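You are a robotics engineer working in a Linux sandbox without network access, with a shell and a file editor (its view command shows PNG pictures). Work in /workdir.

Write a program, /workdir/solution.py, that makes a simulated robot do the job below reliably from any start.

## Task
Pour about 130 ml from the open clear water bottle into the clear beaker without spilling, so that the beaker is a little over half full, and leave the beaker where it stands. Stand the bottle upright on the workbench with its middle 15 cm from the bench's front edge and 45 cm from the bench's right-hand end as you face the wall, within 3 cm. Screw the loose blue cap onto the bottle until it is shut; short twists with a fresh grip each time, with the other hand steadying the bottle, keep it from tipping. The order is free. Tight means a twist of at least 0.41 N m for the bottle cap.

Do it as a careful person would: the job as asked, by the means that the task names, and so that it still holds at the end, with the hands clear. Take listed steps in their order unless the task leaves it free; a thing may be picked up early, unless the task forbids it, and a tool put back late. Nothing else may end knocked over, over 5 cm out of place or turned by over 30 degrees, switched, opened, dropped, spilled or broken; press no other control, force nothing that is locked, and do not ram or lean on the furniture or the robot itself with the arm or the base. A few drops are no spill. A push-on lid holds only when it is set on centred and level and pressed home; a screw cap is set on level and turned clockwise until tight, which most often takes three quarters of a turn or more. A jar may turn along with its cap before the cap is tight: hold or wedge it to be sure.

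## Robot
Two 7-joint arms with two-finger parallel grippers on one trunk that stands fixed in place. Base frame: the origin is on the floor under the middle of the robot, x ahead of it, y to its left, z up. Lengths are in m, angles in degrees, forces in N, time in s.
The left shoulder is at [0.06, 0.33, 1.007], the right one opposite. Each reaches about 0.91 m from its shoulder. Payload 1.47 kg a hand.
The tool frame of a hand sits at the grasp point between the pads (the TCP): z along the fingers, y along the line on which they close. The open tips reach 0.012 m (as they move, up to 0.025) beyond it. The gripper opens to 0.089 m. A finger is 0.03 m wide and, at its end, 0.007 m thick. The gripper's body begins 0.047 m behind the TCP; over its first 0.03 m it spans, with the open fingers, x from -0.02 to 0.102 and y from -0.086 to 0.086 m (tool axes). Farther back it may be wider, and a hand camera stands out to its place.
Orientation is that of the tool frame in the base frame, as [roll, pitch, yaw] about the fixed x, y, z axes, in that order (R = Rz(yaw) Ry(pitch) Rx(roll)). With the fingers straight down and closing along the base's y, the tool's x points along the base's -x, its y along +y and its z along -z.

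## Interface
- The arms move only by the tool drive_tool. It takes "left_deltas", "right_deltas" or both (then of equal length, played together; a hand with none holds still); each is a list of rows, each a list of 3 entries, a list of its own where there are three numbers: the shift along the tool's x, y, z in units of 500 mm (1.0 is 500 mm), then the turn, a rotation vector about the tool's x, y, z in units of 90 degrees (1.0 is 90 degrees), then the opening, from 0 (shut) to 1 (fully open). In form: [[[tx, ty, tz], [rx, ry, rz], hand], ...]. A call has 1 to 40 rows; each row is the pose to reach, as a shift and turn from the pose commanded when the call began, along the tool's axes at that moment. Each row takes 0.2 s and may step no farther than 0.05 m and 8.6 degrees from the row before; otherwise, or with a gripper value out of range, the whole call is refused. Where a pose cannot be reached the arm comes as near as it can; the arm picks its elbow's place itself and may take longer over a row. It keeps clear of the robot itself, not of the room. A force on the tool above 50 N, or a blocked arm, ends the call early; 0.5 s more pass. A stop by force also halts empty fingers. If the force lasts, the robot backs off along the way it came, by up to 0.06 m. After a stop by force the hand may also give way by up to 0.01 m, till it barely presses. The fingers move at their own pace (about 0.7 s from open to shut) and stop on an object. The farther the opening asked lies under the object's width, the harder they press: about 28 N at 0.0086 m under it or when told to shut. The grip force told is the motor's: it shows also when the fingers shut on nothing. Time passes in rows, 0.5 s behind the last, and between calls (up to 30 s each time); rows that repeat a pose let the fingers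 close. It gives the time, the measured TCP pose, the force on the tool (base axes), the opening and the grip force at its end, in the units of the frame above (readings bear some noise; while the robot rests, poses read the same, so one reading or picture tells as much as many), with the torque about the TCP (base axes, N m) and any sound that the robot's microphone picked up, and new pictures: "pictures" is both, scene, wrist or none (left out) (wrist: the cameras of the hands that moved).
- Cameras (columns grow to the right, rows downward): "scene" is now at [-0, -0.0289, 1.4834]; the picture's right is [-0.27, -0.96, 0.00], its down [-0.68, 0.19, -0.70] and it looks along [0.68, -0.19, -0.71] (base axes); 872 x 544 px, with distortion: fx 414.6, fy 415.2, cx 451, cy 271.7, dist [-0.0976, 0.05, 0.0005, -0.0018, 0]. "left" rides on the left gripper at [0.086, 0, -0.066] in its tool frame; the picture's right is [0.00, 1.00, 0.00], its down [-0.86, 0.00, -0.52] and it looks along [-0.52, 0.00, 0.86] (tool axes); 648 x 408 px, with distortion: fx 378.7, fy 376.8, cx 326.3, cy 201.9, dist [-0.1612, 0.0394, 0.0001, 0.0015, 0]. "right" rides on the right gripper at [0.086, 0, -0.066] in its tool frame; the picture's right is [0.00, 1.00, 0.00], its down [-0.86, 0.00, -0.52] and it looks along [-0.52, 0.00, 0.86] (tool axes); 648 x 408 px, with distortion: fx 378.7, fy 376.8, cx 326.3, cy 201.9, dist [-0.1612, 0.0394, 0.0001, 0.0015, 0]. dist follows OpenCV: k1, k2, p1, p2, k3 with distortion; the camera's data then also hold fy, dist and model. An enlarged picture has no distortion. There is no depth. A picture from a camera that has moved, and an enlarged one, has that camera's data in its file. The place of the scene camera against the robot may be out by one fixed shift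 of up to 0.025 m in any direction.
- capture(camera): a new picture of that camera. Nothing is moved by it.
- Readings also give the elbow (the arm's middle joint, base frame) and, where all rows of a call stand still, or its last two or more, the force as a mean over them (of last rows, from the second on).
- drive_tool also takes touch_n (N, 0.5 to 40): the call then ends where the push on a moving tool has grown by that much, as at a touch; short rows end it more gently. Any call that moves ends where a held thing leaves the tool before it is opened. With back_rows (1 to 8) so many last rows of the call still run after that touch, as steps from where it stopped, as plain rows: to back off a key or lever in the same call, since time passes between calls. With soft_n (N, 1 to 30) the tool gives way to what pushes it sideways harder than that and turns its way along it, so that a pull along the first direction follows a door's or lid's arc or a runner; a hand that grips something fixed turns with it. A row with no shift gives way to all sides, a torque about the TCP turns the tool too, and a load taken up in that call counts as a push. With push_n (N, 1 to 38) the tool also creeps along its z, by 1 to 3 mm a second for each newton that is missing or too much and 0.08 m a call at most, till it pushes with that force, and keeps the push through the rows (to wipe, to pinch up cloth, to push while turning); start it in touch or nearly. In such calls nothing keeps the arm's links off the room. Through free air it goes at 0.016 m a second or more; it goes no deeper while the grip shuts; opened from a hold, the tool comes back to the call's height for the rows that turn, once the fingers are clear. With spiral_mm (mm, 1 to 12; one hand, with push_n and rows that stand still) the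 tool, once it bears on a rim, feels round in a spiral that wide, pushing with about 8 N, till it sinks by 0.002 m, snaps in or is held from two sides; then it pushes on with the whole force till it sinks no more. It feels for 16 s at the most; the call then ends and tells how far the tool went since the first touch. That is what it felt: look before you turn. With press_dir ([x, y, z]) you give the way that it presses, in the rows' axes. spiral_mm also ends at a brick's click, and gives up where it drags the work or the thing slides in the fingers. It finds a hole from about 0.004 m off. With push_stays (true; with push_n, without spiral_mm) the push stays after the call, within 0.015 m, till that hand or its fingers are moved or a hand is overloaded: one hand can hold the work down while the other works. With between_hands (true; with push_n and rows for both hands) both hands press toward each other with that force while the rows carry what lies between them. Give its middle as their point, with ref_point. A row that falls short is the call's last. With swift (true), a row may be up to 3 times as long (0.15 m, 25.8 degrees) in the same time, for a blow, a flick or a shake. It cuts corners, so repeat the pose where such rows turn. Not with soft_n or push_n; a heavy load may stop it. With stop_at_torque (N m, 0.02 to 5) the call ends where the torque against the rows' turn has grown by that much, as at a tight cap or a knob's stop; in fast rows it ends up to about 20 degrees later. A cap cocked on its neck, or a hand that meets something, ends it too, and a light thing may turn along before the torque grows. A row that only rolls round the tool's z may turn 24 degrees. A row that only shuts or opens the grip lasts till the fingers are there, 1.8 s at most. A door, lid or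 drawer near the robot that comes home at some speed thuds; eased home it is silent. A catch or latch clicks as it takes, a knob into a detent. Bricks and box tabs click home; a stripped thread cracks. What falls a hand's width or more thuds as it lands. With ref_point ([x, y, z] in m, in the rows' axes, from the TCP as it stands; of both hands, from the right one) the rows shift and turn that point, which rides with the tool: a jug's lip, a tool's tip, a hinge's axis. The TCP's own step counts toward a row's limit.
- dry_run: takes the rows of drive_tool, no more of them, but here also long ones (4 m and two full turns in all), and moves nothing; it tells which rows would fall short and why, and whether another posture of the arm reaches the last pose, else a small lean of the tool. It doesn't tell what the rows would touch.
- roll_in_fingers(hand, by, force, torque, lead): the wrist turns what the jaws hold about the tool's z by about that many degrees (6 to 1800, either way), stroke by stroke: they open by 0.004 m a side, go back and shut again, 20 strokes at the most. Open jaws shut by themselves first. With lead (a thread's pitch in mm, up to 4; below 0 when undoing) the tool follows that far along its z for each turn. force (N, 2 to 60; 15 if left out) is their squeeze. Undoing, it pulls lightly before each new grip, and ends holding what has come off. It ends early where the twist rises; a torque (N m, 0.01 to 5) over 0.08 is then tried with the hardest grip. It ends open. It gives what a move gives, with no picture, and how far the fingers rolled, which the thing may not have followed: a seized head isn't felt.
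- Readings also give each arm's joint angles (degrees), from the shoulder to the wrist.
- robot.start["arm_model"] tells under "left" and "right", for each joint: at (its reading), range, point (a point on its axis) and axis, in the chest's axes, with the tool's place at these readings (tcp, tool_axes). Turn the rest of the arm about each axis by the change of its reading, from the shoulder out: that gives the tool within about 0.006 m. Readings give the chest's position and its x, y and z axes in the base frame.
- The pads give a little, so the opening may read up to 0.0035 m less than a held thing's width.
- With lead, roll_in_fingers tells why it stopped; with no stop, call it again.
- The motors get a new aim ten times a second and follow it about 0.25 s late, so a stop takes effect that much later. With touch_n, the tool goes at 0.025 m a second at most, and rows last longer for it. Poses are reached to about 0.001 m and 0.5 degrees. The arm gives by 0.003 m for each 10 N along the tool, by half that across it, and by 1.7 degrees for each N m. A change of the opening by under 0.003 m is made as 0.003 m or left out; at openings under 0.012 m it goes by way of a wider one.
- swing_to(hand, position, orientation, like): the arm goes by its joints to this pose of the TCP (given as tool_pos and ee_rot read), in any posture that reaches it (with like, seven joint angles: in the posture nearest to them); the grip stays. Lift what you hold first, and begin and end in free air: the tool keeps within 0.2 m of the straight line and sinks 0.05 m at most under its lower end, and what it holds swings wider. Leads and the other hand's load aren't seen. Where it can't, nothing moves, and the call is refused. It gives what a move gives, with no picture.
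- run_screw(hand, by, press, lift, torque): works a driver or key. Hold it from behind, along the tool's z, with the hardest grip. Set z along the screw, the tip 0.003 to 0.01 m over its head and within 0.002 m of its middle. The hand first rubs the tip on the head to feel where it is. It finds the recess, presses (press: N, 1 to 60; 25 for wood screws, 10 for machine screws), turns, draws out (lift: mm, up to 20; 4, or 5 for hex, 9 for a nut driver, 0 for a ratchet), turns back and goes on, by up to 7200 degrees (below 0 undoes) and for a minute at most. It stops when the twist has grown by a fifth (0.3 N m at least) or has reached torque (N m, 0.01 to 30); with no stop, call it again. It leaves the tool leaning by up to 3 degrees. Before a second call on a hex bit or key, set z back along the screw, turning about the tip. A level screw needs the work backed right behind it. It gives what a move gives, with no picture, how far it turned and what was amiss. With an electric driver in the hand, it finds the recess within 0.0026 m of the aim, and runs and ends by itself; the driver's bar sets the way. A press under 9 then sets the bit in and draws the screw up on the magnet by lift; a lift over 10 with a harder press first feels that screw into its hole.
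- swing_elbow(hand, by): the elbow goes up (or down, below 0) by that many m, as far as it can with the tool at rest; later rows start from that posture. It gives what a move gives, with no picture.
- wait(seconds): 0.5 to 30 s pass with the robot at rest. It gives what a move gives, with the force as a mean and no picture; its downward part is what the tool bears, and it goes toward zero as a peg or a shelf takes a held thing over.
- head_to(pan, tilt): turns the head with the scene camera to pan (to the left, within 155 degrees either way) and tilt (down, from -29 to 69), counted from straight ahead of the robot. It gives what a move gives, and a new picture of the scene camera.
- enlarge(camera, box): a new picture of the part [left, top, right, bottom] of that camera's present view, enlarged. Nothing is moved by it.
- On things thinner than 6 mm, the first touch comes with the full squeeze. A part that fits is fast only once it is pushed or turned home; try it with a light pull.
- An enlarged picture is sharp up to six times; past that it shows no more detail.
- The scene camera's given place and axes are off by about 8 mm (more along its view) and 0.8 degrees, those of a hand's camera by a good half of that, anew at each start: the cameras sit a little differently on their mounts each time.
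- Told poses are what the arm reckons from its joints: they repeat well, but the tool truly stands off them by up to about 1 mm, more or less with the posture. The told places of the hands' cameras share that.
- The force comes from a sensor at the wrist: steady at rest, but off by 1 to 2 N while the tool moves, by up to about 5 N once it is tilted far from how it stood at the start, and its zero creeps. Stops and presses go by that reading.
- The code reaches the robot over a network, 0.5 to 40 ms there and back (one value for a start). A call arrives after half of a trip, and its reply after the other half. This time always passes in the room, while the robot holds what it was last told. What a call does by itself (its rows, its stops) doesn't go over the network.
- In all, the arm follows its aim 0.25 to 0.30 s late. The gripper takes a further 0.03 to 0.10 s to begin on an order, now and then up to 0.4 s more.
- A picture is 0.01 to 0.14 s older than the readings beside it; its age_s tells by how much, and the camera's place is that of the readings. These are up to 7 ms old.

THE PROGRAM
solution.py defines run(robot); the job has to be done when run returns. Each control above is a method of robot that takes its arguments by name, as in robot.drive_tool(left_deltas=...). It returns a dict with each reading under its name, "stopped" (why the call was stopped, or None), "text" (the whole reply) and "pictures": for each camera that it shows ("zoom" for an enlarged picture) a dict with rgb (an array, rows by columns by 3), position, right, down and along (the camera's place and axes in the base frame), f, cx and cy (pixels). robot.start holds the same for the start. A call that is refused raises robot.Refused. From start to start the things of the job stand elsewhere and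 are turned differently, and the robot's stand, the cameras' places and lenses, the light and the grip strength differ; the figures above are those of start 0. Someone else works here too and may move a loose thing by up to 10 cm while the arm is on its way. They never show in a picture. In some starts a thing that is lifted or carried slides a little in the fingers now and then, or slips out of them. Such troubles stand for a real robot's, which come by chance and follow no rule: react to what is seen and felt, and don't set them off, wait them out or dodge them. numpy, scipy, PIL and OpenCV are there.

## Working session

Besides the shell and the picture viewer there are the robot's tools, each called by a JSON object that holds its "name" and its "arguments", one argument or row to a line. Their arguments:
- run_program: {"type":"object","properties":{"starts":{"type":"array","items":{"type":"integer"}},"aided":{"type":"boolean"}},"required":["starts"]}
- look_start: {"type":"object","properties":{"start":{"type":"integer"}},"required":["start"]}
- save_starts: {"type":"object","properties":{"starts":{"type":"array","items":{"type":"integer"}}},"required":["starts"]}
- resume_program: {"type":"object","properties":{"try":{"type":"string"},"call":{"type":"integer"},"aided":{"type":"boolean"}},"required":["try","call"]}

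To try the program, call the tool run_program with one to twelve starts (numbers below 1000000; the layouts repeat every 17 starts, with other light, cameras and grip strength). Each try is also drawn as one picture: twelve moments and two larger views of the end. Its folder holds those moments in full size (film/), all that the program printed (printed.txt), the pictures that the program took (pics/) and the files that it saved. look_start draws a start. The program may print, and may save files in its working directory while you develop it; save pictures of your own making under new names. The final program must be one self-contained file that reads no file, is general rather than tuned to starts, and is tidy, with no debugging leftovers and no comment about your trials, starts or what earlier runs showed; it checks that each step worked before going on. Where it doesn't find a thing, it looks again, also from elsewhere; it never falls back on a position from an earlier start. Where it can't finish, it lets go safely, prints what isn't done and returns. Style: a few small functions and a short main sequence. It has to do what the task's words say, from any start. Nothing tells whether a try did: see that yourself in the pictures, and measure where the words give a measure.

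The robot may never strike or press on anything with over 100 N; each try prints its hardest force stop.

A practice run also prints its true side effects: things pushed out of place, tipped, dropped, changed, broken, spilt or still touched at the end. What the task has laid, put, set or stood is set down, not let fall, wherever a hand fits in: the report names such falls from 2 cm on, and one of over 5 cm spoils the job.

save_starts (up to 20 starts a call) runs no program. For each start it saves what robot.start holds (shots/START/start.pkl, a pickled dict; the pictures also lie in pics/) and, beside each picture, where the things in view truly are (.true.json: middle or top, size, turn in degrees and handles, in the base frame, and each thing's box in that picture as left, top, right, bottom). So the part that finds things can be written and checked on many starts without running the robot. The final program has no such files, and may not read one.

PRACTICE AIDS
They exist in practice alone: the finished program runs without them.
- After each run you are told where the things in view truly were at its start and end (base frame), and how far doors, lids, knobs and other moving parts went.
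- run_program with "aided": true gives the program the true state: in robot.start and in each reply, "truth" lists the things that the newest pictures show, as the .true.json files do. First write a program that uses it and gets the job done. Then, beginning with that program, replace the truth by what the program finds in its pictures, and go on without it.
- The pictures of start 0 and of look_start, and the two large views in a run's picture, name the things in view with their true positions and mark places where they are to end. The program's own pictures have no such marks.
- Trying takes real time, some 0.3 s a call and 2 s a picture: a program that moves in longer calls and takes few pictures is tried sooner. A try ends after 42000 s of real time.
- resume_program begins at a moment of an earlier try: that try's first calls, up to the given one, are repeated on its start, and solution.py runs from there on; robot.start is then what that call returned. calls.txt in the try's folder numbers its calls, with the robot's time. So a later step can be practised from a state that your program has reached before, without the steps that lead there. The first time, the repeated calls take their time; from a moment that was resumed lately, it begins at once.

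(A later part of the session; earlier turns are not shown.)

```bash
cd /workdir/dev; cat p2_vision.py
```

```text
# ---------------------------------------------------------------- pictures

class View:
    """A picture with its camera's place and axes (columns: right, down, along)."""

    def __init__(self, picture, place, axes):
        self.rgb = picture["rgb"].astype(np.float32)
        self.place, self.axes = place, axes
        self.focal = np.array([picture["f"], picture.get("fy", picture["f"])])
        self.centre = np.array([picture["cx"], picture["cy"]])
        self.dist = np.array(picture.get("dist", np.zeros(5)), float)
        self.size = np.array(self.rgb.shape[1::-1])

    def project(self, points):
        local = (np.asarray(points) - self.place) @ self.axes
        depth = np.maximum(local[..., 2], 1e-3)
        x, y = np.clip(local[..., 0] / depth, -3, 3), np.clip(local[..., 1] / depth, -3, 3)
        k1, k2, p1, p2, k3 = self.dist
        r2 = x * x + y * y
        gain = 1 + r2 * (k1 + r2 * (k2 + r2 * k3))
        bent = np.stack([x * gain + 2 * p1 * x * y + p2 * (r2 + 2 * x * x),
                         y * gain + 2 * p2 * x * y + p1 * (r2 + 2 * y * y)], -1)
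        return self.centre + self.focal * bent

    def shows(self, pixels, margin=0):
        return np.all((pixels >= margin) & (pixels <= self.size - 1 - margin), axis=-1)

    def scale(self, point):
        """Pixels per metre at a point."""
        return self.focal[0] / max((point - self.place) @ self.axes[:, 2], 0.02)

    def smooth(self, sigma=0.8):
        return cv2.GaussianBlur(self.rgb, (0, 0), sigma)

    def colours(self, points):
        """The logarithms of red, green and blue where the points appear."""
        pixels = self.project(points)
        return np.stack([sample(plane, pixels) for plane in cv2.split(np.log(self.smooth(1.5) + 8))], -1)

    def coolness(self):
        """Low on wood, higher on glass and water, whatever the light."""
        rgb = self.smooth() + 8
        return np.log(rgb[..., 2] / rgb[..., 0])

    def lightness(self):
        return np.log(self.smooth().mean(2) + 8)

    def blueness(self):
        rgb = self.smooth()
        return (rgb[..., 2] - np.maximum(rgb[..., 0], rgb[..., 1])) / (rgb[..., 2] + 25)

    def blue_excess(self):
        rgb = self.smooth()
        return (rgb[..., 2] - (rgb[..., 0] + rgb[..., 1]) / 2) / 255


def sample(image, pixels):
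    return map_coordinates(image, [pixels[..., 1], pixels[..., 0]], order=1, mode="nearest")


def cylinder_outline(eye, foot, radius, height, frame=np.eye(3), count=24):
    """Points on the outline of cylinders as seen from eye, and the same points moved outward."""
    local = (eye - foot) @ frame
    facing = np.arctan2(local[..., 1], local[..., 0])[..., None]
    half = np.arccos(np.clip(radius / np.hypot(local[..., 0], local[..., 1]), 0, 0.999))[..., None]
    steps = np.linspace(-0.96, 0.96, count)
    near, far = facing + half * steps, facing + np.pi + (np.pi - half) * steps
    above = local[..., 2:]
    arcs = [(np.where(above > 0, near, far), 0 * steps, -1), (np.where(above > height, far, near), 0 * steps + height, 1)]
    wall = np.linspace(0.08, 0.92, max(2, int(count * height / radius / 3))) * height
    arcs += [(facing + side * half + 0 * wall, wall, 0) for side in (-1, 1)]
    points, moved = [], []
    for angle, z, rise in arcs:
        radial = np.stack([np.cos(angle), np.sin(angle), 0 * angle], -1)
        point = radius * radial + z[:, None] * UP
        tangent = np.cross(UP, radial) if rise else UP + 0 * radial
        normal = unit(np.cross(tangent, point - local[..., None, :]))
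        normal *= np.sign(np.sum(normal * (point - UP * height / 2), -1, keepdims=True))
        points.append(point)
        moved.append(point + 0.001 * normal)
    return tuple(np.concatenate(p, -2) @ frame.T + foot[..., None, :] for p in (points, moved))


def fit_outline(view, image, outline, spread, reaches, contrast):
    """Pull a model's outline onto edges where the image falls outward by at least contrast.

    outline(change) gives the outline's points and the same points moved outward; spread is
    how large each part of the change may be. Returns the change and the share that matched.
    """
    change = np.zeros(len(spread))
    for reach in reaches:
        points, outer = (view.project(p) for p in outline(change))
        normals = unit(outer - points)
        steps = np.arange(-reach - 3, reach + 3.1, 0.5)
        profile = sample(image, points[:, None] + steps[:, None] * normals[:, None])
        fall = -gaussian_filter1d(profile, 2.0, axis=1, order=1) * 7
        best = 6 + np.argmax((fall * np.exp(-0.4 * (steps / reach) ** 2))[:, 6:-6], 1)
        before, peak, after = (fall[np.arange(len(best)), best + k] for k in (-1, 0, 1))
        nudge = np.clip(0.5 * (before - after) / np.minimum(before - 2 * peak + after, -1e-6), -1, 1)
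        edges = points + (steps[best] + 0.5 * nudge)[:, None] * normals
        good = (peak > contrast) & view.shows(edges, 2)
        if good.sum() < 8:
            return change, 0.0

        def misses(trial):
            return np.sum((view.project(outline(trial)[0]) - edges) * normals, 1)[good]

        def costs(scaled):
            miss = misses(scaled * spread)
            return np.append(miss / (1 + (miss / (0.25 * reach)) ** 2) ** 0.35, 0.7 * scaled)

        change = least_squares(costs, change / spread, max_nfev=12).x * spread
    return change, np.sum(np.abs(misses(change)) < 0.5 * reaches[-1]) / len(points)


def finger_outline(half_opening):
    """The open fingers' outline in the tool frame, and the same points moved outward."""
    edges = [((0.015, 0.0072, 0.009), (0.015, 0.0072, -0.002), (0, 1, 0)),
             ((0.015, 0.0083, -0.006), (0.015, 0.0083, -0.016), (0, 1, 0)),
             ((0.0145, 0.003, 0.0108), (0.0145, 0.006, 0.0108), (0, 0, 1)),
             ((0.009, 0.0, 0.0104), (-0.011, 0.0, 0.0104), (0, 0, 1)),
             ((-0.014, 0.0, 0.006), (-0.014, 0.0, -0.004), (-1, 0, 0))]
    points, outer = [], []
    for side in (-1, 1):
        for start, end, outward in edges:
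            line = (np.linspace(start, end, 10) + [0, half_opening, 0]) * [1, side, 1]
            normal = np.cross(line[-1] - line[0], line - CAMERA_PLACE)
            normal *= np.sign(normal @ (np.array(outward) * [1, side, 1]))[:, None]
            points.append(line)
            outer.append(line + 0.001 * unit(normal))
    return np.concatenate(points), np.concatenate(outer)


def fit_mount(picture, opening):
    """A hand camera's true place and axes in the tool frame, from where it sees the fingers."""
    view = View(picture, CAMERA_PLACE, CAMERA_AXES)
    dark = -np.sqrt(view.smooth().max(2))
    model = np.array(finger_outline(opening / 2))
    shifts = np.mgrid[-12:13, -12:13, -12:13].reshape(3, -1).T * 0.001
    points, outer = (view.project(p[::2] - shifts[:, None]) for p in model)
    across = 3 * unit(outer - points)
    fall = np.clip(sample(dark, points - across) - sample(dark, points + across), -1, 2.5)
    shift = shifts[np.argmax(fall.mean(1))]

    def outline(change):
        return (model - CAMERA_PLACE - shift - change[:3]) @ turn(change[3:]) + CAMERA_PLACE

    change, share = fit_outline(view, dark, outline, np.array([0.005] * 3 + [0.2] * 3), (5, 3, 2), 0.6)
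    return CAMERA_PLACE + shift + change[:3], turn(change[3:]) @ CAMERA_AXES, share
```

```bash
cd /workdir/dev; cat p3_find.py
```

```text
# ---------------------------------------------------------------- finding things

DISC = [(0, 0.015, 1), (0.021, 0.026, -1.5)]
HOOP = [(0, 0.010, -0.7), (0.0135, 0.0175, 1), (0.020, 0.026, -0.7)]


def grid(centre, half, step):
    """Level points about centre, out to half (one length, or one each for x and y)."""
    x, y = (np.arange(-h, h + step / 2, step) for h in np.broadcast_to(half, 2))
    return centre + np.stack(np.meshgrid(x, y, [0.0], indexing="ij"), -1)[:, :, 0]


def peaks(score, points, least, size, count=4):
    rows, cols = np.nonzero((score == maximum_filter(score, size)) & (score > least))
    order = np.argsort(-score[rows, cols])[:count]
    return points[rows[order], cols[order]]


def fit_cylinder(view, image, foot, shape, contrast, rise, frame=np.eye(3), reach=0.005):
    """Refine a cylinder's foot; rise is how unsure its height is. Also gives the share matched."""
    wide = max(4.0, reach * view.scale(foot))
    spread = np.array([0.01, 0.01, rise])
    change, share = fit_outline(
        view, image, lambda change: cylinder_outline(view.place, foot + change, *shape, frame),
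        spread, (wide, max(3.0, wide / 2), max(3.0, wide / 4)), contrast)
    return foot + change, share


def blue_tops(view, centre, half, bands):
    """Likely middles of blue rounds at centre's height; bands (from, to, weight) say how blue they are."""
    step = 0.001
    tops = grid(centre, np.add(half, 0.03), step)
    pixels = view.project(tops)
    blue = np.clip(sample(view.blueness(), pixels), 0, 0.35) * view.shows(pixels)
    radius = np.hypot(*np.mgrid[-26:27, -26:27]) * step
    masks = [((radius >= low) & (radius < high), weight) for low, high, weight in bands]
    score = cv2.filter2D(blue, -1, sum(mask * weight / mask.sum() for mask, weight in masks))
    return peaks(score, tops, 0.035, 25)


def find_bottle(view, centre, half, rise=0.002, capped=False):
    """The bottle's foot, from its blue collar or its cap."""
    shape, bands = (CAPPED, DISC) if capped else (RING, HOOP)
    for top in blue_tops(view, centre + UP * (RING_HEIGHT + shape[1]), half, bands):
        ring, share = fit_cylinder(view, view.blue_excess(), top - UP * shape[1], shape, 0.04, rise)
        if share > 0.55:
            return ring - UP * RING_HEIGHT
    return None


def fit_cap(view, blue, spot, axis, rise):
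    """How well a cap with that axis fits at about spot, and the point under its middle."""
    height = CAP[1] / 2 if axis[2] else CAP[0]
    frame = np.eye(3) if axis[2] else np.column_stack([UP, np.cross(axis, UP), axis])
    middle = spot + (view.place - spot) * (height - CAP[1] / 2) / (view.place - spot)[2]
    foot, share = fit_cylinder(view, blue, middle - axis * CAP[1] / 2, CAP, 0.04, rise, frame)
    middle = foot + axis * CAP[1] / 2
    outline = cylinder_outline(view.place, foot, *CAP, frame)[0]
    inside = middle + np.array([0.1, 0.45, 0.8])[:, None, None] * (outline - middle)
    return share * np.mean(sample(view.blueness(), view.project(inside)) > 0.15) ** 2, middle - UP * height, axis


def find_cap(view, centre, half, rise):
    """The point under the cap's middle, and its axis: up, down if it lies open side up, or level."""
    blue = view.blue_excess()
    for spot in blue_tops(view, centre + UP * CAP[1] / 2, half, DISC):
        fits = [fit_cap(view, blue, spot, UP, rise)]
        if 0.1 < fits[0][0] < 0.85:
            fits += [fit_cap(view, blue, spot, axis, rise) for axis in heading(np.arange(0.0, 180, 15))]
        share, foot, axis = max(fits, key=lambda fit: fit[0])
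        DBG.append(share)
        if share > 0.6:
            circle = heading(bearing(view.place, foot) + np.linspace(-110, 110, 45))
            inner, rim = (view.colours(foot + UP * CAP[1] + radius * circle)[:, 2] for radius in (0.011, 0.0152))
            return foot, -UP if axis[2] and np.median(inner - rim) < -0.2 else axis
    return None


def find_held(view, foot, frame, shape, slides):
    """The foot of a blue thing in the fingers, which may have slid from foot by one of slides."""
    blue = view.blue_excess()
    points, outer = cylinder_outline(view.place, foot + slides, *shape, frame, 12)
    within, beyond = (view.project(points + step * (outer - points)) for step in (-0.8, 0.8))
    score = (np.clip(sample(blue, within) - sample(blue, beyond), -0.1, 0.1) * view.shows(beyond)).mean(-1)
    foot, share = fit_cylinder(view, blue, foot + slides[score.argmax()], shape, 0.03, 0.01, frame, 0.0015)
    DBG.append(share)
    return foot if share > 0.25 else None


def beaker_match(view, cool, light, feet, count):
    """How well beakers at these feet match: a cool line for a rim, a cool inside, and dark walls."""
    def across(image, rise, shape, steps):
        points, outer = cylinder_outline(view.place, feet + UP * rise, *shape, count=count)
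        pixels = [view.project(points + step * (outer - points)) for step in steps]
        return [sample(image, p) * view.shows(pixels[-1]) for p in pixels]

    within, on, beyond = across(cool, BEAKER[1], (BEAKER[0], 0.0001), (-2.2, 0, 2.2))
    rim = np.clip(on - 0.7 * np.maximum(within, beyond) - 0.3 * np.minimum(within, beyond), -0.03, 0.08)
    mouth = np.clip(within - beyond, -0.03, 0.05)[..., count:2 * count]
    within, beyond = across(cool, 0.006, (0.029, 0.07), (-2.5, 2.5))
    inside = np.delete(np.clip(within - beyond, -0.04, 0.1), np.s_[count:2 * count], -1)
    within, on, beyond = across(light, 0.01, (BEAKER_BORE, 0.065), (-4.5, 0, 4.5))
    walls = np.clip(np.minimum(within, beyond) - on, -0.04, 0.08)[..., 2 * count:]
    return rim.mean(-1) + 0.4 * mouth.mean(-1) + 0.6 * inside.mean(-1) + 0.4 * walls.mean(-1)


def find_beaker(view, centre, half, bottle=None, least=0.078):
    """The beaker's foot: glass is less warm in colour than what lies behind it."""
    images = view.coolness(), view.lightness()
    feet = grid(centre, half, 0.003)
    score = beaker_match(view, *(cv2.GaussianBlur(i, (0, 0), 0.0007 * view.scale(centre)) for i in images), feet, 10)
    if bottle is not None:
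        body = view.project(bottle + np.linspace(0.02, 0.16, 15)[:, None] * UP)
        gap = np.linalg.norm(view.project(feet + UP * 0.04)[:, :, None] - body, axis=-1).min(-1)
        score[gap < 0.025 * view.scale(bottle)] = 0
    best, found = least, None
    for foot in peaks(score, feet, 0.03, 9, 3):
        for reach, step in ((0.018, 0.001), (0.0015, 0.0003)):
            near = grid(foot, reach, step).reshape(-1, 3)
            match = beaker_match(view, *images, near, 24)
            foot = near[match.argmax()]
        DBG.append(match.max())
        if match.max() > best:
            best, found = match.max(), foot
    return found


def beaker_stands(view, foot):
    match = beaker_match(view, view.coolness(), view.lightness(), foot, 24)
    DBG.append(match)
    return match > 0.045


def fit_edge(points, axis):
    """The straight run among boundary points that lies across an axis, as (offset, slope)."""
    across, along = points[:, axis], points[:, 1 - axis]
    best = np.zeros(len(points), bool)
    for slope in np.linspace(-0.25, 0.25, 51):
        offsets = across - slope * along
        close = np.abs(offsets[:, None] - offsets) < 0.004
        if len(points) and close.sum(1).max() > best.sum():
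            best = close[close.sum(1).argmax()]
    return np.polyfit(along[best], across[best], 1)[::-1] if best.sum() >= 30 else None


def find_corner(view, centre, half):
    """The bench top's front right corner and the front edge's direction to the left."""
    points = grid(centre, half, 0.003)
    pixels = view.project(points)
    seen = view.shows(pixels, 3)
    cool = cv2.GaussianBlur(sample(view.coolness(), pixels), (0, 0), 1.0)
    if seen.sum() < 1000:
        return None
    wood, grey = np.percentile(cool[seen], [8, 85])
    warm = seen & (cool < (wood + grey) / 2)
    light = sample(view.smooth()[..., 0], pixels)
    parts, count = label(warm & (light > 0.3 * np.percentile(light[warm], 75)))
    if grey - wood < 0.3 or not count:
        return None
    bench = parts == np.argmax(np.bincount(parts.ravel())[1:]) + 1
    lines = []
    for axis in (0, 1):
        mask, visible, places = (np.swapaxes(a, 0, axis) for a in (bench, seen, points))
        first, run = mask.argmax(0), np.arange(mask.shape[1])
        rim = places[first, run][(first > 0) & visible[first - 1, run]]
        if len(rim) and view.place[axis] < np.median(rim[:, axis]):
            rim += (rim - view.place) * BENCH_THICKNESS / (view.place[2] - centre[2])
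        lines.append(fit_edge(rim, axis))
    if lines[0] is None or lines[1] is None:
        return None
    (front, skew), (end, lean) = lines
    x, y = np.linalg.solve([[1, -skew], [-lean, 1]], [front, end])
    return np.array([x, y, centre[2]]), unit(np.array([skew, 1.0, 0.0]))


def read_beaker(before, now, foot, least):
    """Millilitres in the beaker, if a surface shows above least that was not there before.

    The surface's near edge is a dark line, and beyond its far edge the picture has not changed.
    """
    amounts = np.arange(max(least, 2.0), 185.0, 0.5)
    middles = foot + (BEAKER_ZERO + amounts * 1e-6 / (np.pi * BEAKER_BORE ** 2))[:, None, None] * UP
    arc = (BEAKER_BORE + 0.0007) * heading(bearing(now.place, foot) + np.linspace(-60, 60, 41))
    beside = np.outer([-0.041, -0.038, 0.038, 0.041], np.cross(unit(arc[20]), UP)) + middles[::10]
    steps = np.array([-0.001, 0.001])[:, None, None, None] * UP
    near, far, light = ([view.colours(points) for view in (before, now)]
                        for points in (middles - arc + steps, middles + arc + 1.5 * steps, beside))
    old_line, line = (np.median((below - above).mean(-1), -1) for below, above in near)
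    exposure = np.median(light[1] - light[0], (0, 1))
    below, above = np.median(np.linalg.norm(far[1] - far[0] - exposure, axis=-1), -1).clip(0, 0.2)
    edges = gaussian_filter1d([np.minimum(line, 0.15) - old_line.clip(0, 0.15), below - above], 3)
    close = np.abs(amounts - amounts[maximum_filter(edges, (1, 25)).sum(0).argmax()]) < 12
    found, strengths = amounts[close][edges[:, close].argmax(1)], edges[:, close].max(1).clip(0)
    DBG.append(strengths.sum()); DBG.extend(found)
    return np.average(found, weights=strengths) if strengths.sum() > 0.1 else None
```

```bash
cd /workdir/dev; cat p4_rig.py; cat hooks.py
```

```text
# ---------------------------------------------------------------- the robot

class Rig:
    """The robot's calls in base-frame terms, with its latest readings."""

    def __init__(self, robot):
        self.robot = robot
        self.now = dict(robot.start)
        self.lenses = dict(robot.start["pictures"])
        self.opening = {hand: 1.0 for hand in SHOULDER}
        self.mount = {hand: (CAMERA_PLACE, CAMERA_AXES) for hand in SHOULDER}
        self.head_error = np.zeros(3)

    def call(self, name, **arguments):
        reply = getattr(self.robot, name)(**arguments)
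        self.now.update(reply)
        return reply

    def pose(self, hand):
        angles = Rotation.from_euler("xyz", self.now[hand + "_ee_rot"], degrees=True)
        return np.array(self.now[hand + "_tool_pos"]), angles.as_matrix()

    def width(self, hand):
        return self.now[hand + "_grip_width"]

    def rows(self, hand, poses):
        place, axes = self.pose(hand)
        return {hand + "_deltas": [[(axes.T @ (p - place) / 0.5).tolist(),
                                    (Rotation.from_matrix(axes.T @ a).as_rotvec(degrees=True) / 90).tolist(),
                                    float(self.opening[hand])] for p, a in poses]}

    def reaches(self, hand, *poses):
        return "fall short" not in self.robot.dry_run(**self.rows(hand, poses))["text"]

    def drive(self, hand, poses, **options):
        """Play one row for each pose; returns why it stopped, if it did."""
        return self.call("drive_tool", **self.rows(hand, poses), **options)["stopped"]

    def follow(self, hand, poses):
        """Play the poses, and make sure that the hand has come to the last one."""
        for rows in (poses, poses[-1:] * 3):
            for first in range(0, len(rows), 40):
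                stopped = self.drive(hand, rows[first:first + 40])
                if stopped:
                    raise Failed(f"the {hand} hand was {stopped}")
            place, axes = self.pose(hand)
            off = Rotation.from_matrix(axes.T @ poses[-1][1]).magnitude()
            if np.linalg.norm(place - poses[-1][0]) < 0.005 and off < np.radians(3):
                return
        raise OutOfReach(f"the {hand} hand did not reach its pose")

    def move(self, hand, place, axes=None, speed=0.16):
        """A straight, eased move at no more than speed (m/s)."""
        start, start_axes = self.pose(hand)
        spin = Rotation.from_matrix(start_axes.T @ (start_axes if axes is None else axes)).as_rotvec(degrees=True)
        seconds = max(np.linalg.norm(place - start) / speed, np.linalg.norm(spin) / 35)
        self.follow(hand, [(start + s * (place - start), start_axes @ turn(s * spin)) for s in eased(seconds)])

    def shift(self, hand, by, speed=0.16):
        self.move(hand, self.pose(hand)[0] + by, speed=speed)

    def lower(self, hand, lowest, force):
        """Go down until something bears the hand; False if nothing does before that height."""
        place, axes = self.pose(hand)
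        for _ in range(3):
            start = self.pose(hand)[0][2]
            heights = np.linspace(start, lowest, int(np.clip((start - lowest) / 0.003, 3, 40)))[1:]
            if not self.drive(hand, [(np.append(place[:2], z), axes) for z in heights], touch_n=force):
                return False
            if start - self.pose(hand)[0][2] < 0.002:
                break
        return True

    def grip(self, hand, opening):
        self.opening[hand] = opening
        self.drive(hand, [self.pose(hand)] * 2)

    def swing(self, hand, axes):
        """Go by the joints to the hand's resting place, or near it, in the arm's working posture."""
        angles = Rotation.from_matrix(axes).as_euler("xyz", degrees=True).tolist()
        for aside in ([0, 0, 0], [0.04, -0.06, 0.03], [0.04, 0.06, 0.03], [-0.02, -0.12, 0.06]):
            with suppress(self.robot.Refused):
                place = (REST[hand] + aside).tolist()
                if not self.call("swing_to", hand=hand, position=place, orientation=angles, like=POSTURE[hand])["stopped"]:
                    return
        raise Failed(f"the {hand} arm found no way to its working posture")

    def turn_head(self, pan, tilt):
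        self.lenses["scene"] = self.call("head_to", pan=pan, tilt=tilt)["pictures"]["scene"]

    def placed(self, camera, picture, axes=None):
        told = np.column_stack([picture["right"], picture["down"], picture["along"]])
        if camera == "scene":
            return View(picture, picture["position"] - self.head_error, told)
        axes = told @ CAMERA_AXES.T if axes is None else axes
        return View(picture, self.pose(camera)[0] + axes @ self.mount[camera][0], axes @ self.mount[camera][1])

    def view(self, camera, centre=None, half=None):
        """A new picture; given a box in the room (centre, half sizes), enlarged on that."""
        if centre is not None:
            whole = self.placed(camera, self.lenses[camera], None if camera == "scene" else self.pose(camera)[1])
            pixels = whole.project(centre + np.mgrid[-1:2, -1:2, -1:2].reshape(3, -1).T * half)
            low, high = np.maximum(pixels.min(0), 0), np.minimum(pixels.max(0), whole.size)
            if np.all(high - low > 20) and np.all(high - low < 0.8 * whole.size):
                box = [int(v) for v in (*low, *high)]
                return self.placed(camera, self.call("enlarge", camera=camera, box=box)["pictures"]["zoom"])
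        return self.placed(camera, self.call("capture", camera=camera)["pictures"][camera])

    def calibrate(self, hand):
        """Find how the hand's camera really sits, from the open fingers in two pictures."""
        picture = self.call("capture", camera=hand)["pictures"][hand]
        brightest = dict(picture, rgb=np.maximum(picture["rgb"], self.lenses[hand]["rgb"]))
        place, axes, share = fit_mount(brightest, self.width(hand))
        self.lenses[hand] = brightest
        if share > 0.6:
            self.mount[hand] = place, axes
        return share > 0.6


def eased(seconds):
    """Shares of a way, one for each row, that start and end gently."""
    steps = np.linspace(0, 1, max(2, int(np.ceil(1.5 * seconds / 0.2))) + 1)[1:]
    return steps - 0.5 * np.sin(2 * np.pi * steps) / (2 * np.pi)




# ---- development hooks
import pickle,sys
np.set_printoptions(precision=4,suppress=True,linewidth=200)
LOG=[]; DBG=[]
def ON_QUARTER(rig,job): show(rig,"quarter","left")
def L(*a):
    if not LOG: LOG.append(open('log.txt','w'))
    print(*a,file=LOG[0],flush=True)
def show(rig,tag,h):
    r=rig.now; L(tag,h,'t',r['time'],r[h+'_tool_pos'],'q',[round(x) for x in r[h+'_joint angles']],'F',r[h+'_ft_force'],'g',r[h+'_grip_width'],r['stopped'] or '')
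_view=Rig.view; COUNT=[0]; JOB=[]
def view(self,camera,*a,**k):
    v=_view(self,camera,*a,**k); COUNT[0]+=1
    tag=getattr(self,'tag',None) or sys._getframe(1).f_code.co_name
    d=dict(v.__dict__); d['rgb']=v.rgb.astype(np.uint8); d['r']={k:x for k,x in self.now.items() if k not in('pictures','arm_model','text')}; d['args']=a; d['mount']=self.mount
    d['job']=dict(JOB[0].__dict__) if JOB else None
    pickle.dump(d,open(f'{COUNT[0]:03d}_{camera}_{tag}.pkl','wb')); return v
Rig.view=view
_ji=Job.__init__
def ji(self): _ji(self); JOB.append(self)
Job.__init__=ji
_call=Rig.call; NC=[0]
def call(self,name,**k):
    r=_call(self,name,**k)
    if r.get('stopped'): L('   STOP',name,r['time'],r['stopped'][:170])
    if r.get('sound') or 'heard' in r.get('text',''): L('   SOUND',r.get('sound'))
    return r
Rig.call=call
def _fmt(x):
    if isinstance(x,np.ndarray): return str(np.round(x*1000,1)) if x.ndim==1 else '..'
    if isinstance(x,tuple): return '('+' '.join(_fmt(y) for y in x)+')'
    if isinstance(x,float): return '%.3f'%x
    return str(x)
def _wrap(n,hand):
    f=globals()[n]
    def g(*a,**k):
        try: r=f(*a,**k)
        except Exception as e: L(n,'RAISED',repr(e)[:200]); raise
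        extra=''
        if n=='check_hold': extra=_fmt(a[1].ring)+' tilt %.1f'%np.degrees(np.arccos(np.clip(a[0].pose('right')[1][2,0],-1,1)))
        if n!='find_held':
            d=' '.join('%.3f'%x for x in (DBG[-3:] if n=='read_beaker' else sorted(DBG)[::-1][:2])); DBG.clear()
            if hand: w=a[0].now; extra+=' t%.1f %s q%s g%.4f'%(w['time'],_fmt(np.array(w[hand+'_tool_pos'])),[round(x) for x in w[hand+'_joint angles']],w[hand+'_grip_width'])
            L('#%d'%COUNT[0],n,_fmt(r),d,extra)
        return r
    globals()[n]=g
for n,h in dict(find_corner=0,find_bottle=0,find_beaker=0,find_cap=0,fit_mount=0,take_bottle='right',check_hold='right',carry='right',set_down='right',watch_beaker='left',beaker_stands=0,regrip='right',take_cap='left',grip_cap='left',release_cap='left',seat_cap='left',screw_cap='left',read_beaker=0,cap_in_hand='left').items():
    if n in globals(): _wrap(n,h)
_run=run
def run(robot):
    _rig=[]; _ri=Rig.__init__
    def ri(self,r): _ri(self,r); _rig.append(self)
    Rig.__init__=ri
    _run(robot)
    rig,job=_rig[0],JOB[0]
    if job.beaker is not None:
        if 1:
          with suppress(Exception): rig.move('right',np.array([.45,-.15,1.2])); rig.swing=None; robot.swing_to(hand='right',position=[.38,-.52,1.15],orientation=[180,0,110])
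        rig.tag='end'; rig.view('scene',job.beaker+UP*.04,0.06)
        L('goal',job.place(.15,.45),'time',rig.now['time'])
```

```bash
cd /workdir/dev; cat p5_job.py
```

```text
# ---------------------------------------------------------------- looking round

class Job:
    """What is known of the bench and the things on it (their feet), and how far the work has come."""

    def __init__(self):
        self.corner = self.along = None
        self.bottle = self.beaker = self.cap = None
        self.ring = None            # the held bottle's collar, in the right tool's frame
        self.holding = set()
        self.poured, self.tilt = 0.0, FIRST_TILT + 2.8      # the latest reading of the level, and the tilt then
        self.last_tilts = []        # the tilts at which, by each reading, the pour will be complete
        self.capped = False
        self.twisted = 0.0

    def place(self, from_front, from_end):
        return self.corner + from_front * np.cross(self.along, UP) + from_end * self.along


def first_found(findings, name):
    found = next((finding for finding in findings if finding is not None), None)
    if found is None:
        raise Failed(f"the {name} was not found")
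    return found


def move_left(rig, place, axes, speed=0.16):
    """Move the left hand, taking a wide turn by way of the middle of its wrist's range."""
    start, start_axes = rig.pose("left")
    if Rotation.from_matrix(start_axes.T @ axes).magnitude() > np.radians(140):
        rig.move("left", (start + place) / 2, downward(-170), speed)
    rig.move("left", place, axes, speed)


def rest(rig, hand):
    """Up as far as the arm can, then to the hand's resting place."""
    rise, axes = BENCH_HEIGHT + 0.25 - rig.pose(hand)[0][2], downward(-60) if hand == "left" else sideways(-5)
    if rise > 0.05:
        with suppress(OutOfReach):
            rig.shift(hand, UP * rise)
    try:
        if hand == "left":
            move_left(rig, REST[hand], axes)
        else:
            rig.move(hand, REST[hand], axes)
    except OutOfReach:
        rig.swing(hand, axes)


def left_reaches(rig, place, axes):
    """Whether the left hand gets to a pose, with a little to spare."""
    return rig.reaches("left", (place + 0.01 * unit(place - SHOULDER["left"]), axes))


def search(rig, job, find, name, stretches=(0.2, 0.55)):
    """Look over stretches of the bench's front with the head, then with the left hand from two sides."""
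    def findings():
        for vantage in (None, (0.55, -50), (0.9, -80)):
            if vantage:
                rig.move("left", job.place(-0.05, vantage[0]) + UP * 0.33, downward(vantage[1], 20))
            for from_end in stretches:
                centre = job.place(0.17, from_end)
                view = rig.view("left" if vantage else "scene", centre + UP * 0.09, np.array([0.17, 0.23, 0.1]))
                yield find(view, centre, (0.18, 0.22))

    try:
        return first_found(findings(), name)
    finally:
        if apart(rig.pose("left")[0], REST["left"]) > 0.02:
            rest(rig, "left")


def search_bottle(rig, job):
    return on_bench(job, search(rig, job, lambda *where: find_bottle(*where, 0.006, job.capped), "bottle"))


def search_beaker(rig, job):
    return on_bench(job, search(rig, job, lambda *where: find_beaker(*where, job.bottle), "beaker"))


def search_cap(rig, job):
    return on_bench(job, search(rig, job, lambda *where: find_cap(*where, 0.006), "cap", (0.55, 0.9, 0.2))[0])


def survey(rig, job):
    """Clear the head's view, calibrate the hand cameras, and find the bench and the things."""
    def from_head():
        for pan, tilt in ((-8, 42), (-25, 50), (10, 35)):
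            rig.turn_head(pan, tilt)
            yield find_corner(rig.view("scene"), np.array([0.7, -0.15, BENCH_HEIGHT]), (0.4, 0.6))

    def from_hand():
        for offset, yaw in (([-0.08, 0.12, 0.30], -45), ([-0.12, 0.04, 0.33], -25), ([-0.1, 0.2, 0.33], -60)):
            rig.move("right", rough + offset, downward(yaw))
            rig.calibrate("right")
            yield find_corner(rig.view("right"), rough + [0.1, 0.1, 0], (0.25, 0.3))

    rig.head_error = np.zeros(3)
    rig.swing("left", downward(-60))
    rig.move("right", np.array([0.38, -0.48, 1.15]), downward(-70))
    for hand in SHOULDER:
        rig.calibrate(hand)
    job.corner, job.along = rough, _ = first_found(from_head(), "bench's corner")
    job.bottle = search_bottle(rig, job)
    job.beaker, job.cap = search_beaker(rig, job), search_cap(rig, job)
    job.corner, job.along = first_found(from_hand(), "bench's corner")
    rig.head_error = rough - job.corner
    for foot in (job.bottle, job.beaker, job.cap):
        foot -= rig.head_error
    rig.swing("right", sideways(-5))


# ---------------------------------------------------------------- handling the bottle

def easy_yaw(foot):
    return bearing(SHOULDER["right"], foot) - 25


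def pouring_grip(rig):
    """The lowest grip from which the right camera still sees the bottle's collar."""
    return RING_HEIGHT - rig.mount["right"][0][0] + 0.010


def room(job, foot, yaw, height):
    """The gap between the beaker and the right hand on its way to a grip at that height."""
    ahead, aside = (job.beaker - foot) @ heading(yaw), abs((job.beaker - foot) @ heading(yaw + 90))
    parts = [(-0.045, 0.052)] + ([(-0.03, 0.088), (0.015, 0.056)] if height < HIGH_GRIP else [])
    return min(np.hypot(max(ahead - front, 0), max(aside - side, 0)) for front, side in parts) - BEAKER[0]


def approach_yaw(rig, job, foot, height):
    """The most comfortable way to a bottle at foot that passes the beaker; None if there is none."""
    yaws = easy_yaw(foot) + np.array([0, -6, 6, -12, 12, -18, -24, -30])
    return next((yaw for yaw in yaws if room(job, foot, yaw, height) > 0.012
                 and rig.reaches("right", (foot + UP * height, sideways(yaw)))), None)


def look_at_bottle(rig, job, yaw, back, height):
    """Look again from a stand-off; True if the bottle and the beaker are about where they were."""
    rig.move("right", job.bottle - back * heading(yaw) + UP * height, sideways(yaw))
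    view, before = rig.view("right"), np.array([job.bottle, job.beaker])
    bottle = find_bottle(view, job.bottle, 0.12, 0.003, job.capped)
    if bottle is None:
        rest(rig, "right")
        job.bottle = search_bottle(rig, job)
        return False
    job.bottle = on_bench(job, bottle)
    beaker = find_beaker(view, job.beaker, 0.12, job.bottle)
    job.beaker = job.beaker if beaker is None else beaker
    return apart([job.bottle, job.beaker], before).max() < 0.02


def close_on_bottle(rig, job):
    rig.grip("right", 0.0)
    if not 0.054 < rig.width("right") < 0.069:
        rig.grip("right", 1.0)
        raise Failed("the bottle was not between the fingers")
    job.holding.add("bottle")


def take_bottle(rig, job):
    """Grip the standing bottle from the side; high up if the beaker is too near for a lower grip."""
    for _ in range(5):
        if not look_at_bottle(rig, job, easy_yaw(job.bottle), 0.13, 0.23):
            continue
        ways = ((approach_yaw(rig, job, job.bottle, height), height) for height in (pouring_grip(rig), HIGH_GRIP))
        yaw, height = next((way for way in ways if way[0] is not None), (None, None))
        if yaw is None:
            raise Failed("the right hand has no way to the bottle")
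        if look_at_bottle(rig, job, yaw, 0.065, 0.148):
            rig.move("right", job.bottle + UP * height, speed=0.1)
            close_on_bottle(rig, job)
            job.ring = np.array([RING_HEIGHT - height, 0.0, 0.0])
            return
    raise Failed("the bottle did not stay in one place")


def regrip(rig, job, height):
    """Move the fingers up or down the standing bottle."""
    job.holding.discard("bottle")
    rig.grip("right", 1.0)
    rig.move("right", job.bottle + UP * height, speed=0.06)
    close_on_bottle(rig, job)
    job.ring = np.array([RING_HEIGHT - height, 0.0, 0.0])


def check_hold(rig, job):
    """See where the bottle's collar now sits in the right hand."""
    place, axes = rig.pose("right")
    slides = np.mgrid[-0.05:0.006:0.001, 0:1, -0.016:0.017:0.002].reshape(3, -1).T @ axes.T
    for _ in range(2):
        ring = find_held(rig.view("right"), place + axes @ job.ring, axes[:, [1, 2, 0]], RING, slides)
        if ring is not None:
            job.ring = axes.T @ (ring - place) * [1, 0, 1]
            return
    raise Failed("the bottle's collar is not to be seen in the hand")


def on_bench(job, point):
    return point * [1, 1, 0] + UP * job.corner[2]


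def carry(rig, job, foot, yaw):
    """Bring the held bottle upright over foot: low, unless the beaker is near the way."""
    place = rig.pose("right")[0]
    near = min(room(job, spot, yaw, 0.0) for spot in np.linspace(place, foot, 20)) < 0.03
    height = max(OVER_BEAKER if near else RING_HEIGHT - job.ring[0] + 0.04, place[2] - foot[2])
    rig.move("right", on_bench(job, place) + UP * height, speed=0.06)
    rig.move("right", foot + UP * height, sideways(yaw), 0.12)


def set_down(rig, job):
    """Lower the bottle by feel, wherever in the fingers it may have slid to."""
    place = rig.pose("right")[0]
    job.bottle = on_bench(job, place)
    clear = max(SLID_GRIP, RING_HEIGHT - job.ring[0]) + 0.025
    if place[2] - job.bottle[2] > clear:
        rig.move("right", job.bottle + UP * clear, speed=0.08)
    if not rig.lower("right", job.bottle[2] + LOW_GRIP - 0.008, 4):
        raise Failed("the bottle did not meet the bench")


def release_bottle(rig, job):
    """Open, and back away to where the hand's camera sees the bottle."""
    job.holding.discard("bottle")
    rig.grip("right", 1.0)
    rig.shift("right", UP * 0.05 - 0.065 * rig.pose("right")[1][:, 2], 0.08)


def beside_beaker(job):
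    """Where the bottle waits before and after the pour, and the right hand's yaw there."""
    yaw = easy_yaw(job.beaker - [0, 0.1, 0])
    return job.beaker - 0.13 * heading(yaw + 90), yaw


def move_bottle(rig, job, foot):
    if apart(rig.pose("right")[0], foot) > 0.008:
        yaw = approach_yaw(rig, job, foot, LOW_GRIP)
        carry(rig, job, foot, easy_yaw(foot) if yaw is None else yaw)
    set_down(rig, job)


def work_spot(job):
    """A free place near the bench's front edge that the left hand reaches from above."""
    spots = [job.place(0.05, (np.array([0, y, 0]) - job.corner) @ job.along) for y in (0.2, 0.26, 0.14, 0.32)]
    others = [job.beaker] if job.capped or "cap" in job.holding else [job.beaker, job.cap]
    return max(spots, key=lambda spot: min(0.08, apart(others, spot).min()))


# ---------------------------------------------------------------- pouring

def pouring_pose(job, yaw, tilt):
    """The lip over the beaker, as low as the beaker's rim and the bench allow."""
    axes = sideways(yaw, tilt)
    z = np.linspace(0, BOTTLE_HEIGHT, 95)
    underside = (job.ring + np.stack([z - RING_HEIGHT, -np.interp(z, *BOTTLE_PROFILE), 0 * z], 1)) @ axes.T
    lip = underside[-1]
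    over_rim = apart(underside, lip) < BEAKER[0] + 0.005
    lowest = min(underside[:, 2].min(), (axes @ [-0.01, -0.086, 0])[2])
    height = max(BEAKER[1] + 0.007 - underside[over_rim, 2].min(), 0.012 - lowest)
    return job.beaker - lip * [1, 1, 0] + UP * height, axes


def tip(rig, job, yaw, start, end):
    """Tip the bottle on about its lip, which is brought back over the beaker if it has slid."""
    off = rig.pose("right")[0] - pouring_pose(job, yaw, start)[0]
    poses = [pouring_pose(job, yaw, tilt) for tilt in np.linspace(start, end, 5)[1:]]
    rig.follow("right", [(place + off * left, axes) for (place, axes), left in zip(poses, (0.6, 0.25, 0, 0))])
    check_hold(rig, job)


def watch_beaker(rig, job, yaw):
    """Place the left camera across from the bottle's mouth, and find the beaker from there."""
    def watching(distance, elevation):
        axes = downward(yaw - 50, 59 - elevation)
        eye = job.beaker + UP * 0.045 - distance * (axes @ CAMERA_AXES)[:, 2]
        return eye - axes @ CAMERA_PLACE, axes

    for _ in range(4):
        poses = (watching(*way) for way in ((0.30, 42), (0.33, 38), (0.37, 33), (0.42, 28), (0.48, 24), (0.56, 21)))
        rig.move("left", *first_found((pose for pose in poses if left_reaches(rig, *pose)), "way to the beaker"))
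        seen = find_beaker(beaker_view(rig, job), job.beaker, 0.025, least=0.065)
        if seen is not None and apart(seen, job.beaker) < 0.02:
            job.beaker = seen
            return
        seen = find_beaker(rig.view("left"), job.beaker, 0.13)
        job.beaker = search_beaker(rig, job) if seen is None else seen
    raise Failed("the beaker did not stay in one place")


def beaker_view(rig, job):
    return rig.view("left", job.beaker + UP * 0.045, np.array([0.045, 0.045, 0.05]))


def read_level(rig, job, before):
    """The level in the beaker, if it shows; else at least the beaker has to be where it was."""
    view = beaker_view(rig, job)
    level = read_beaker(before, view, job.beaker, job.poured - 10)
    if level is None and not beaker_stands(view, job.beaker):
        raise Failed("the beaker is no longer at its place")
    return level


def pour_by_eye(rig, job, yaw):
    """Tip on in ever smaller steps, reading the level after each, until the amount is in the beaker."""
    tilt = job.tilt - 2.8
    place, axes = pouring_pose(job, yaw, tilt - 15)
    rig.move("right", place + UP * 0.03, axes, 0.08)
    check_hold(rig, job)
    rig.move("right", *pouring_pose(job, yaw, tilt), 0.05)
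    check_hold(rig, job)
    before = beaker_view(rig, job)
    while job.poured < POUR_ML - 4 and tilt < (np.median(job.last_tilts) + 0.5 if job.last_tilts else DRY_TILT):
        step = np.clip(max((POUR_ML - job.poured - 30) / 45, job.tilt - tilt), 0.15, 1.4)
        tip(rig, job, yaw, tilt, tilt + step)
        tilt += step
        level = read_level(rig, job, before)
        if level is not None and level > job.poured + 1.5:
            job.poured, job.tilt = level, tilt
            job.last_tilts.append(tilt + (POUR_ML - level) / ML_PER_DEGREE)
        L('pour tilt %.2f level'%tilt,level,'poured %.1f'%job.poured,'limit',job.last_tilts and np.median(job.last_tilts)+.5)
    right_bottle(rig, job)
    job.poured = read_level(rig, job, before) or job.poured


def pour(rig, job):
    if job.poured >= POUR_ML - 4:
        return
    if "bottle" not in job.holding:
        take_bottle(rig, job)
    if RING_HEIGHT - job.ring[0] > pouring_grip(rig) + 0.008:
        move_bottle(rig, job, work_spot(job))
        regrip(rig, job, pouring_grip(rig))
    foot, yaw = beside_beaker(job)
    carry(rig, job, foot, yaw)
    watch_beaker(rig, job, yaw)
    check_hold(rig, job)
    if RING_HEIGHT - job.ring[0] > HIGH_GRIP + 0.005:
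        raise Failed("the bottle slid too far in the fingers to be poured from")
    pour_by_eye(rig, job, yaw)
    rest(rig, "left")
    if job.poured < POUR_ML - 11:
        raise Failed(f"only about {job.poured:.0f} ml are to be seen in the beaker")


def right_bottle(rig, job):
    """Stop the flow over the beaker, then bring the bottle upright beside it."""
    axes = rig.pose("right")[1]
    yaw, tilt = bearing([0, 0], axes[:, 2]), np.degrees(np.arccos(np.clip(axes[2, 0], -1, 1)))
    if tilt > 50:
        rig.follow("right", [pouring_pose(job, yaw, tilt - 20 * share) for share in eased(0.9)])
    rig.move("right", beside_beaker(job)[0] + UP * OVER_BEAKER, sideways(yaw), 0.1)
```

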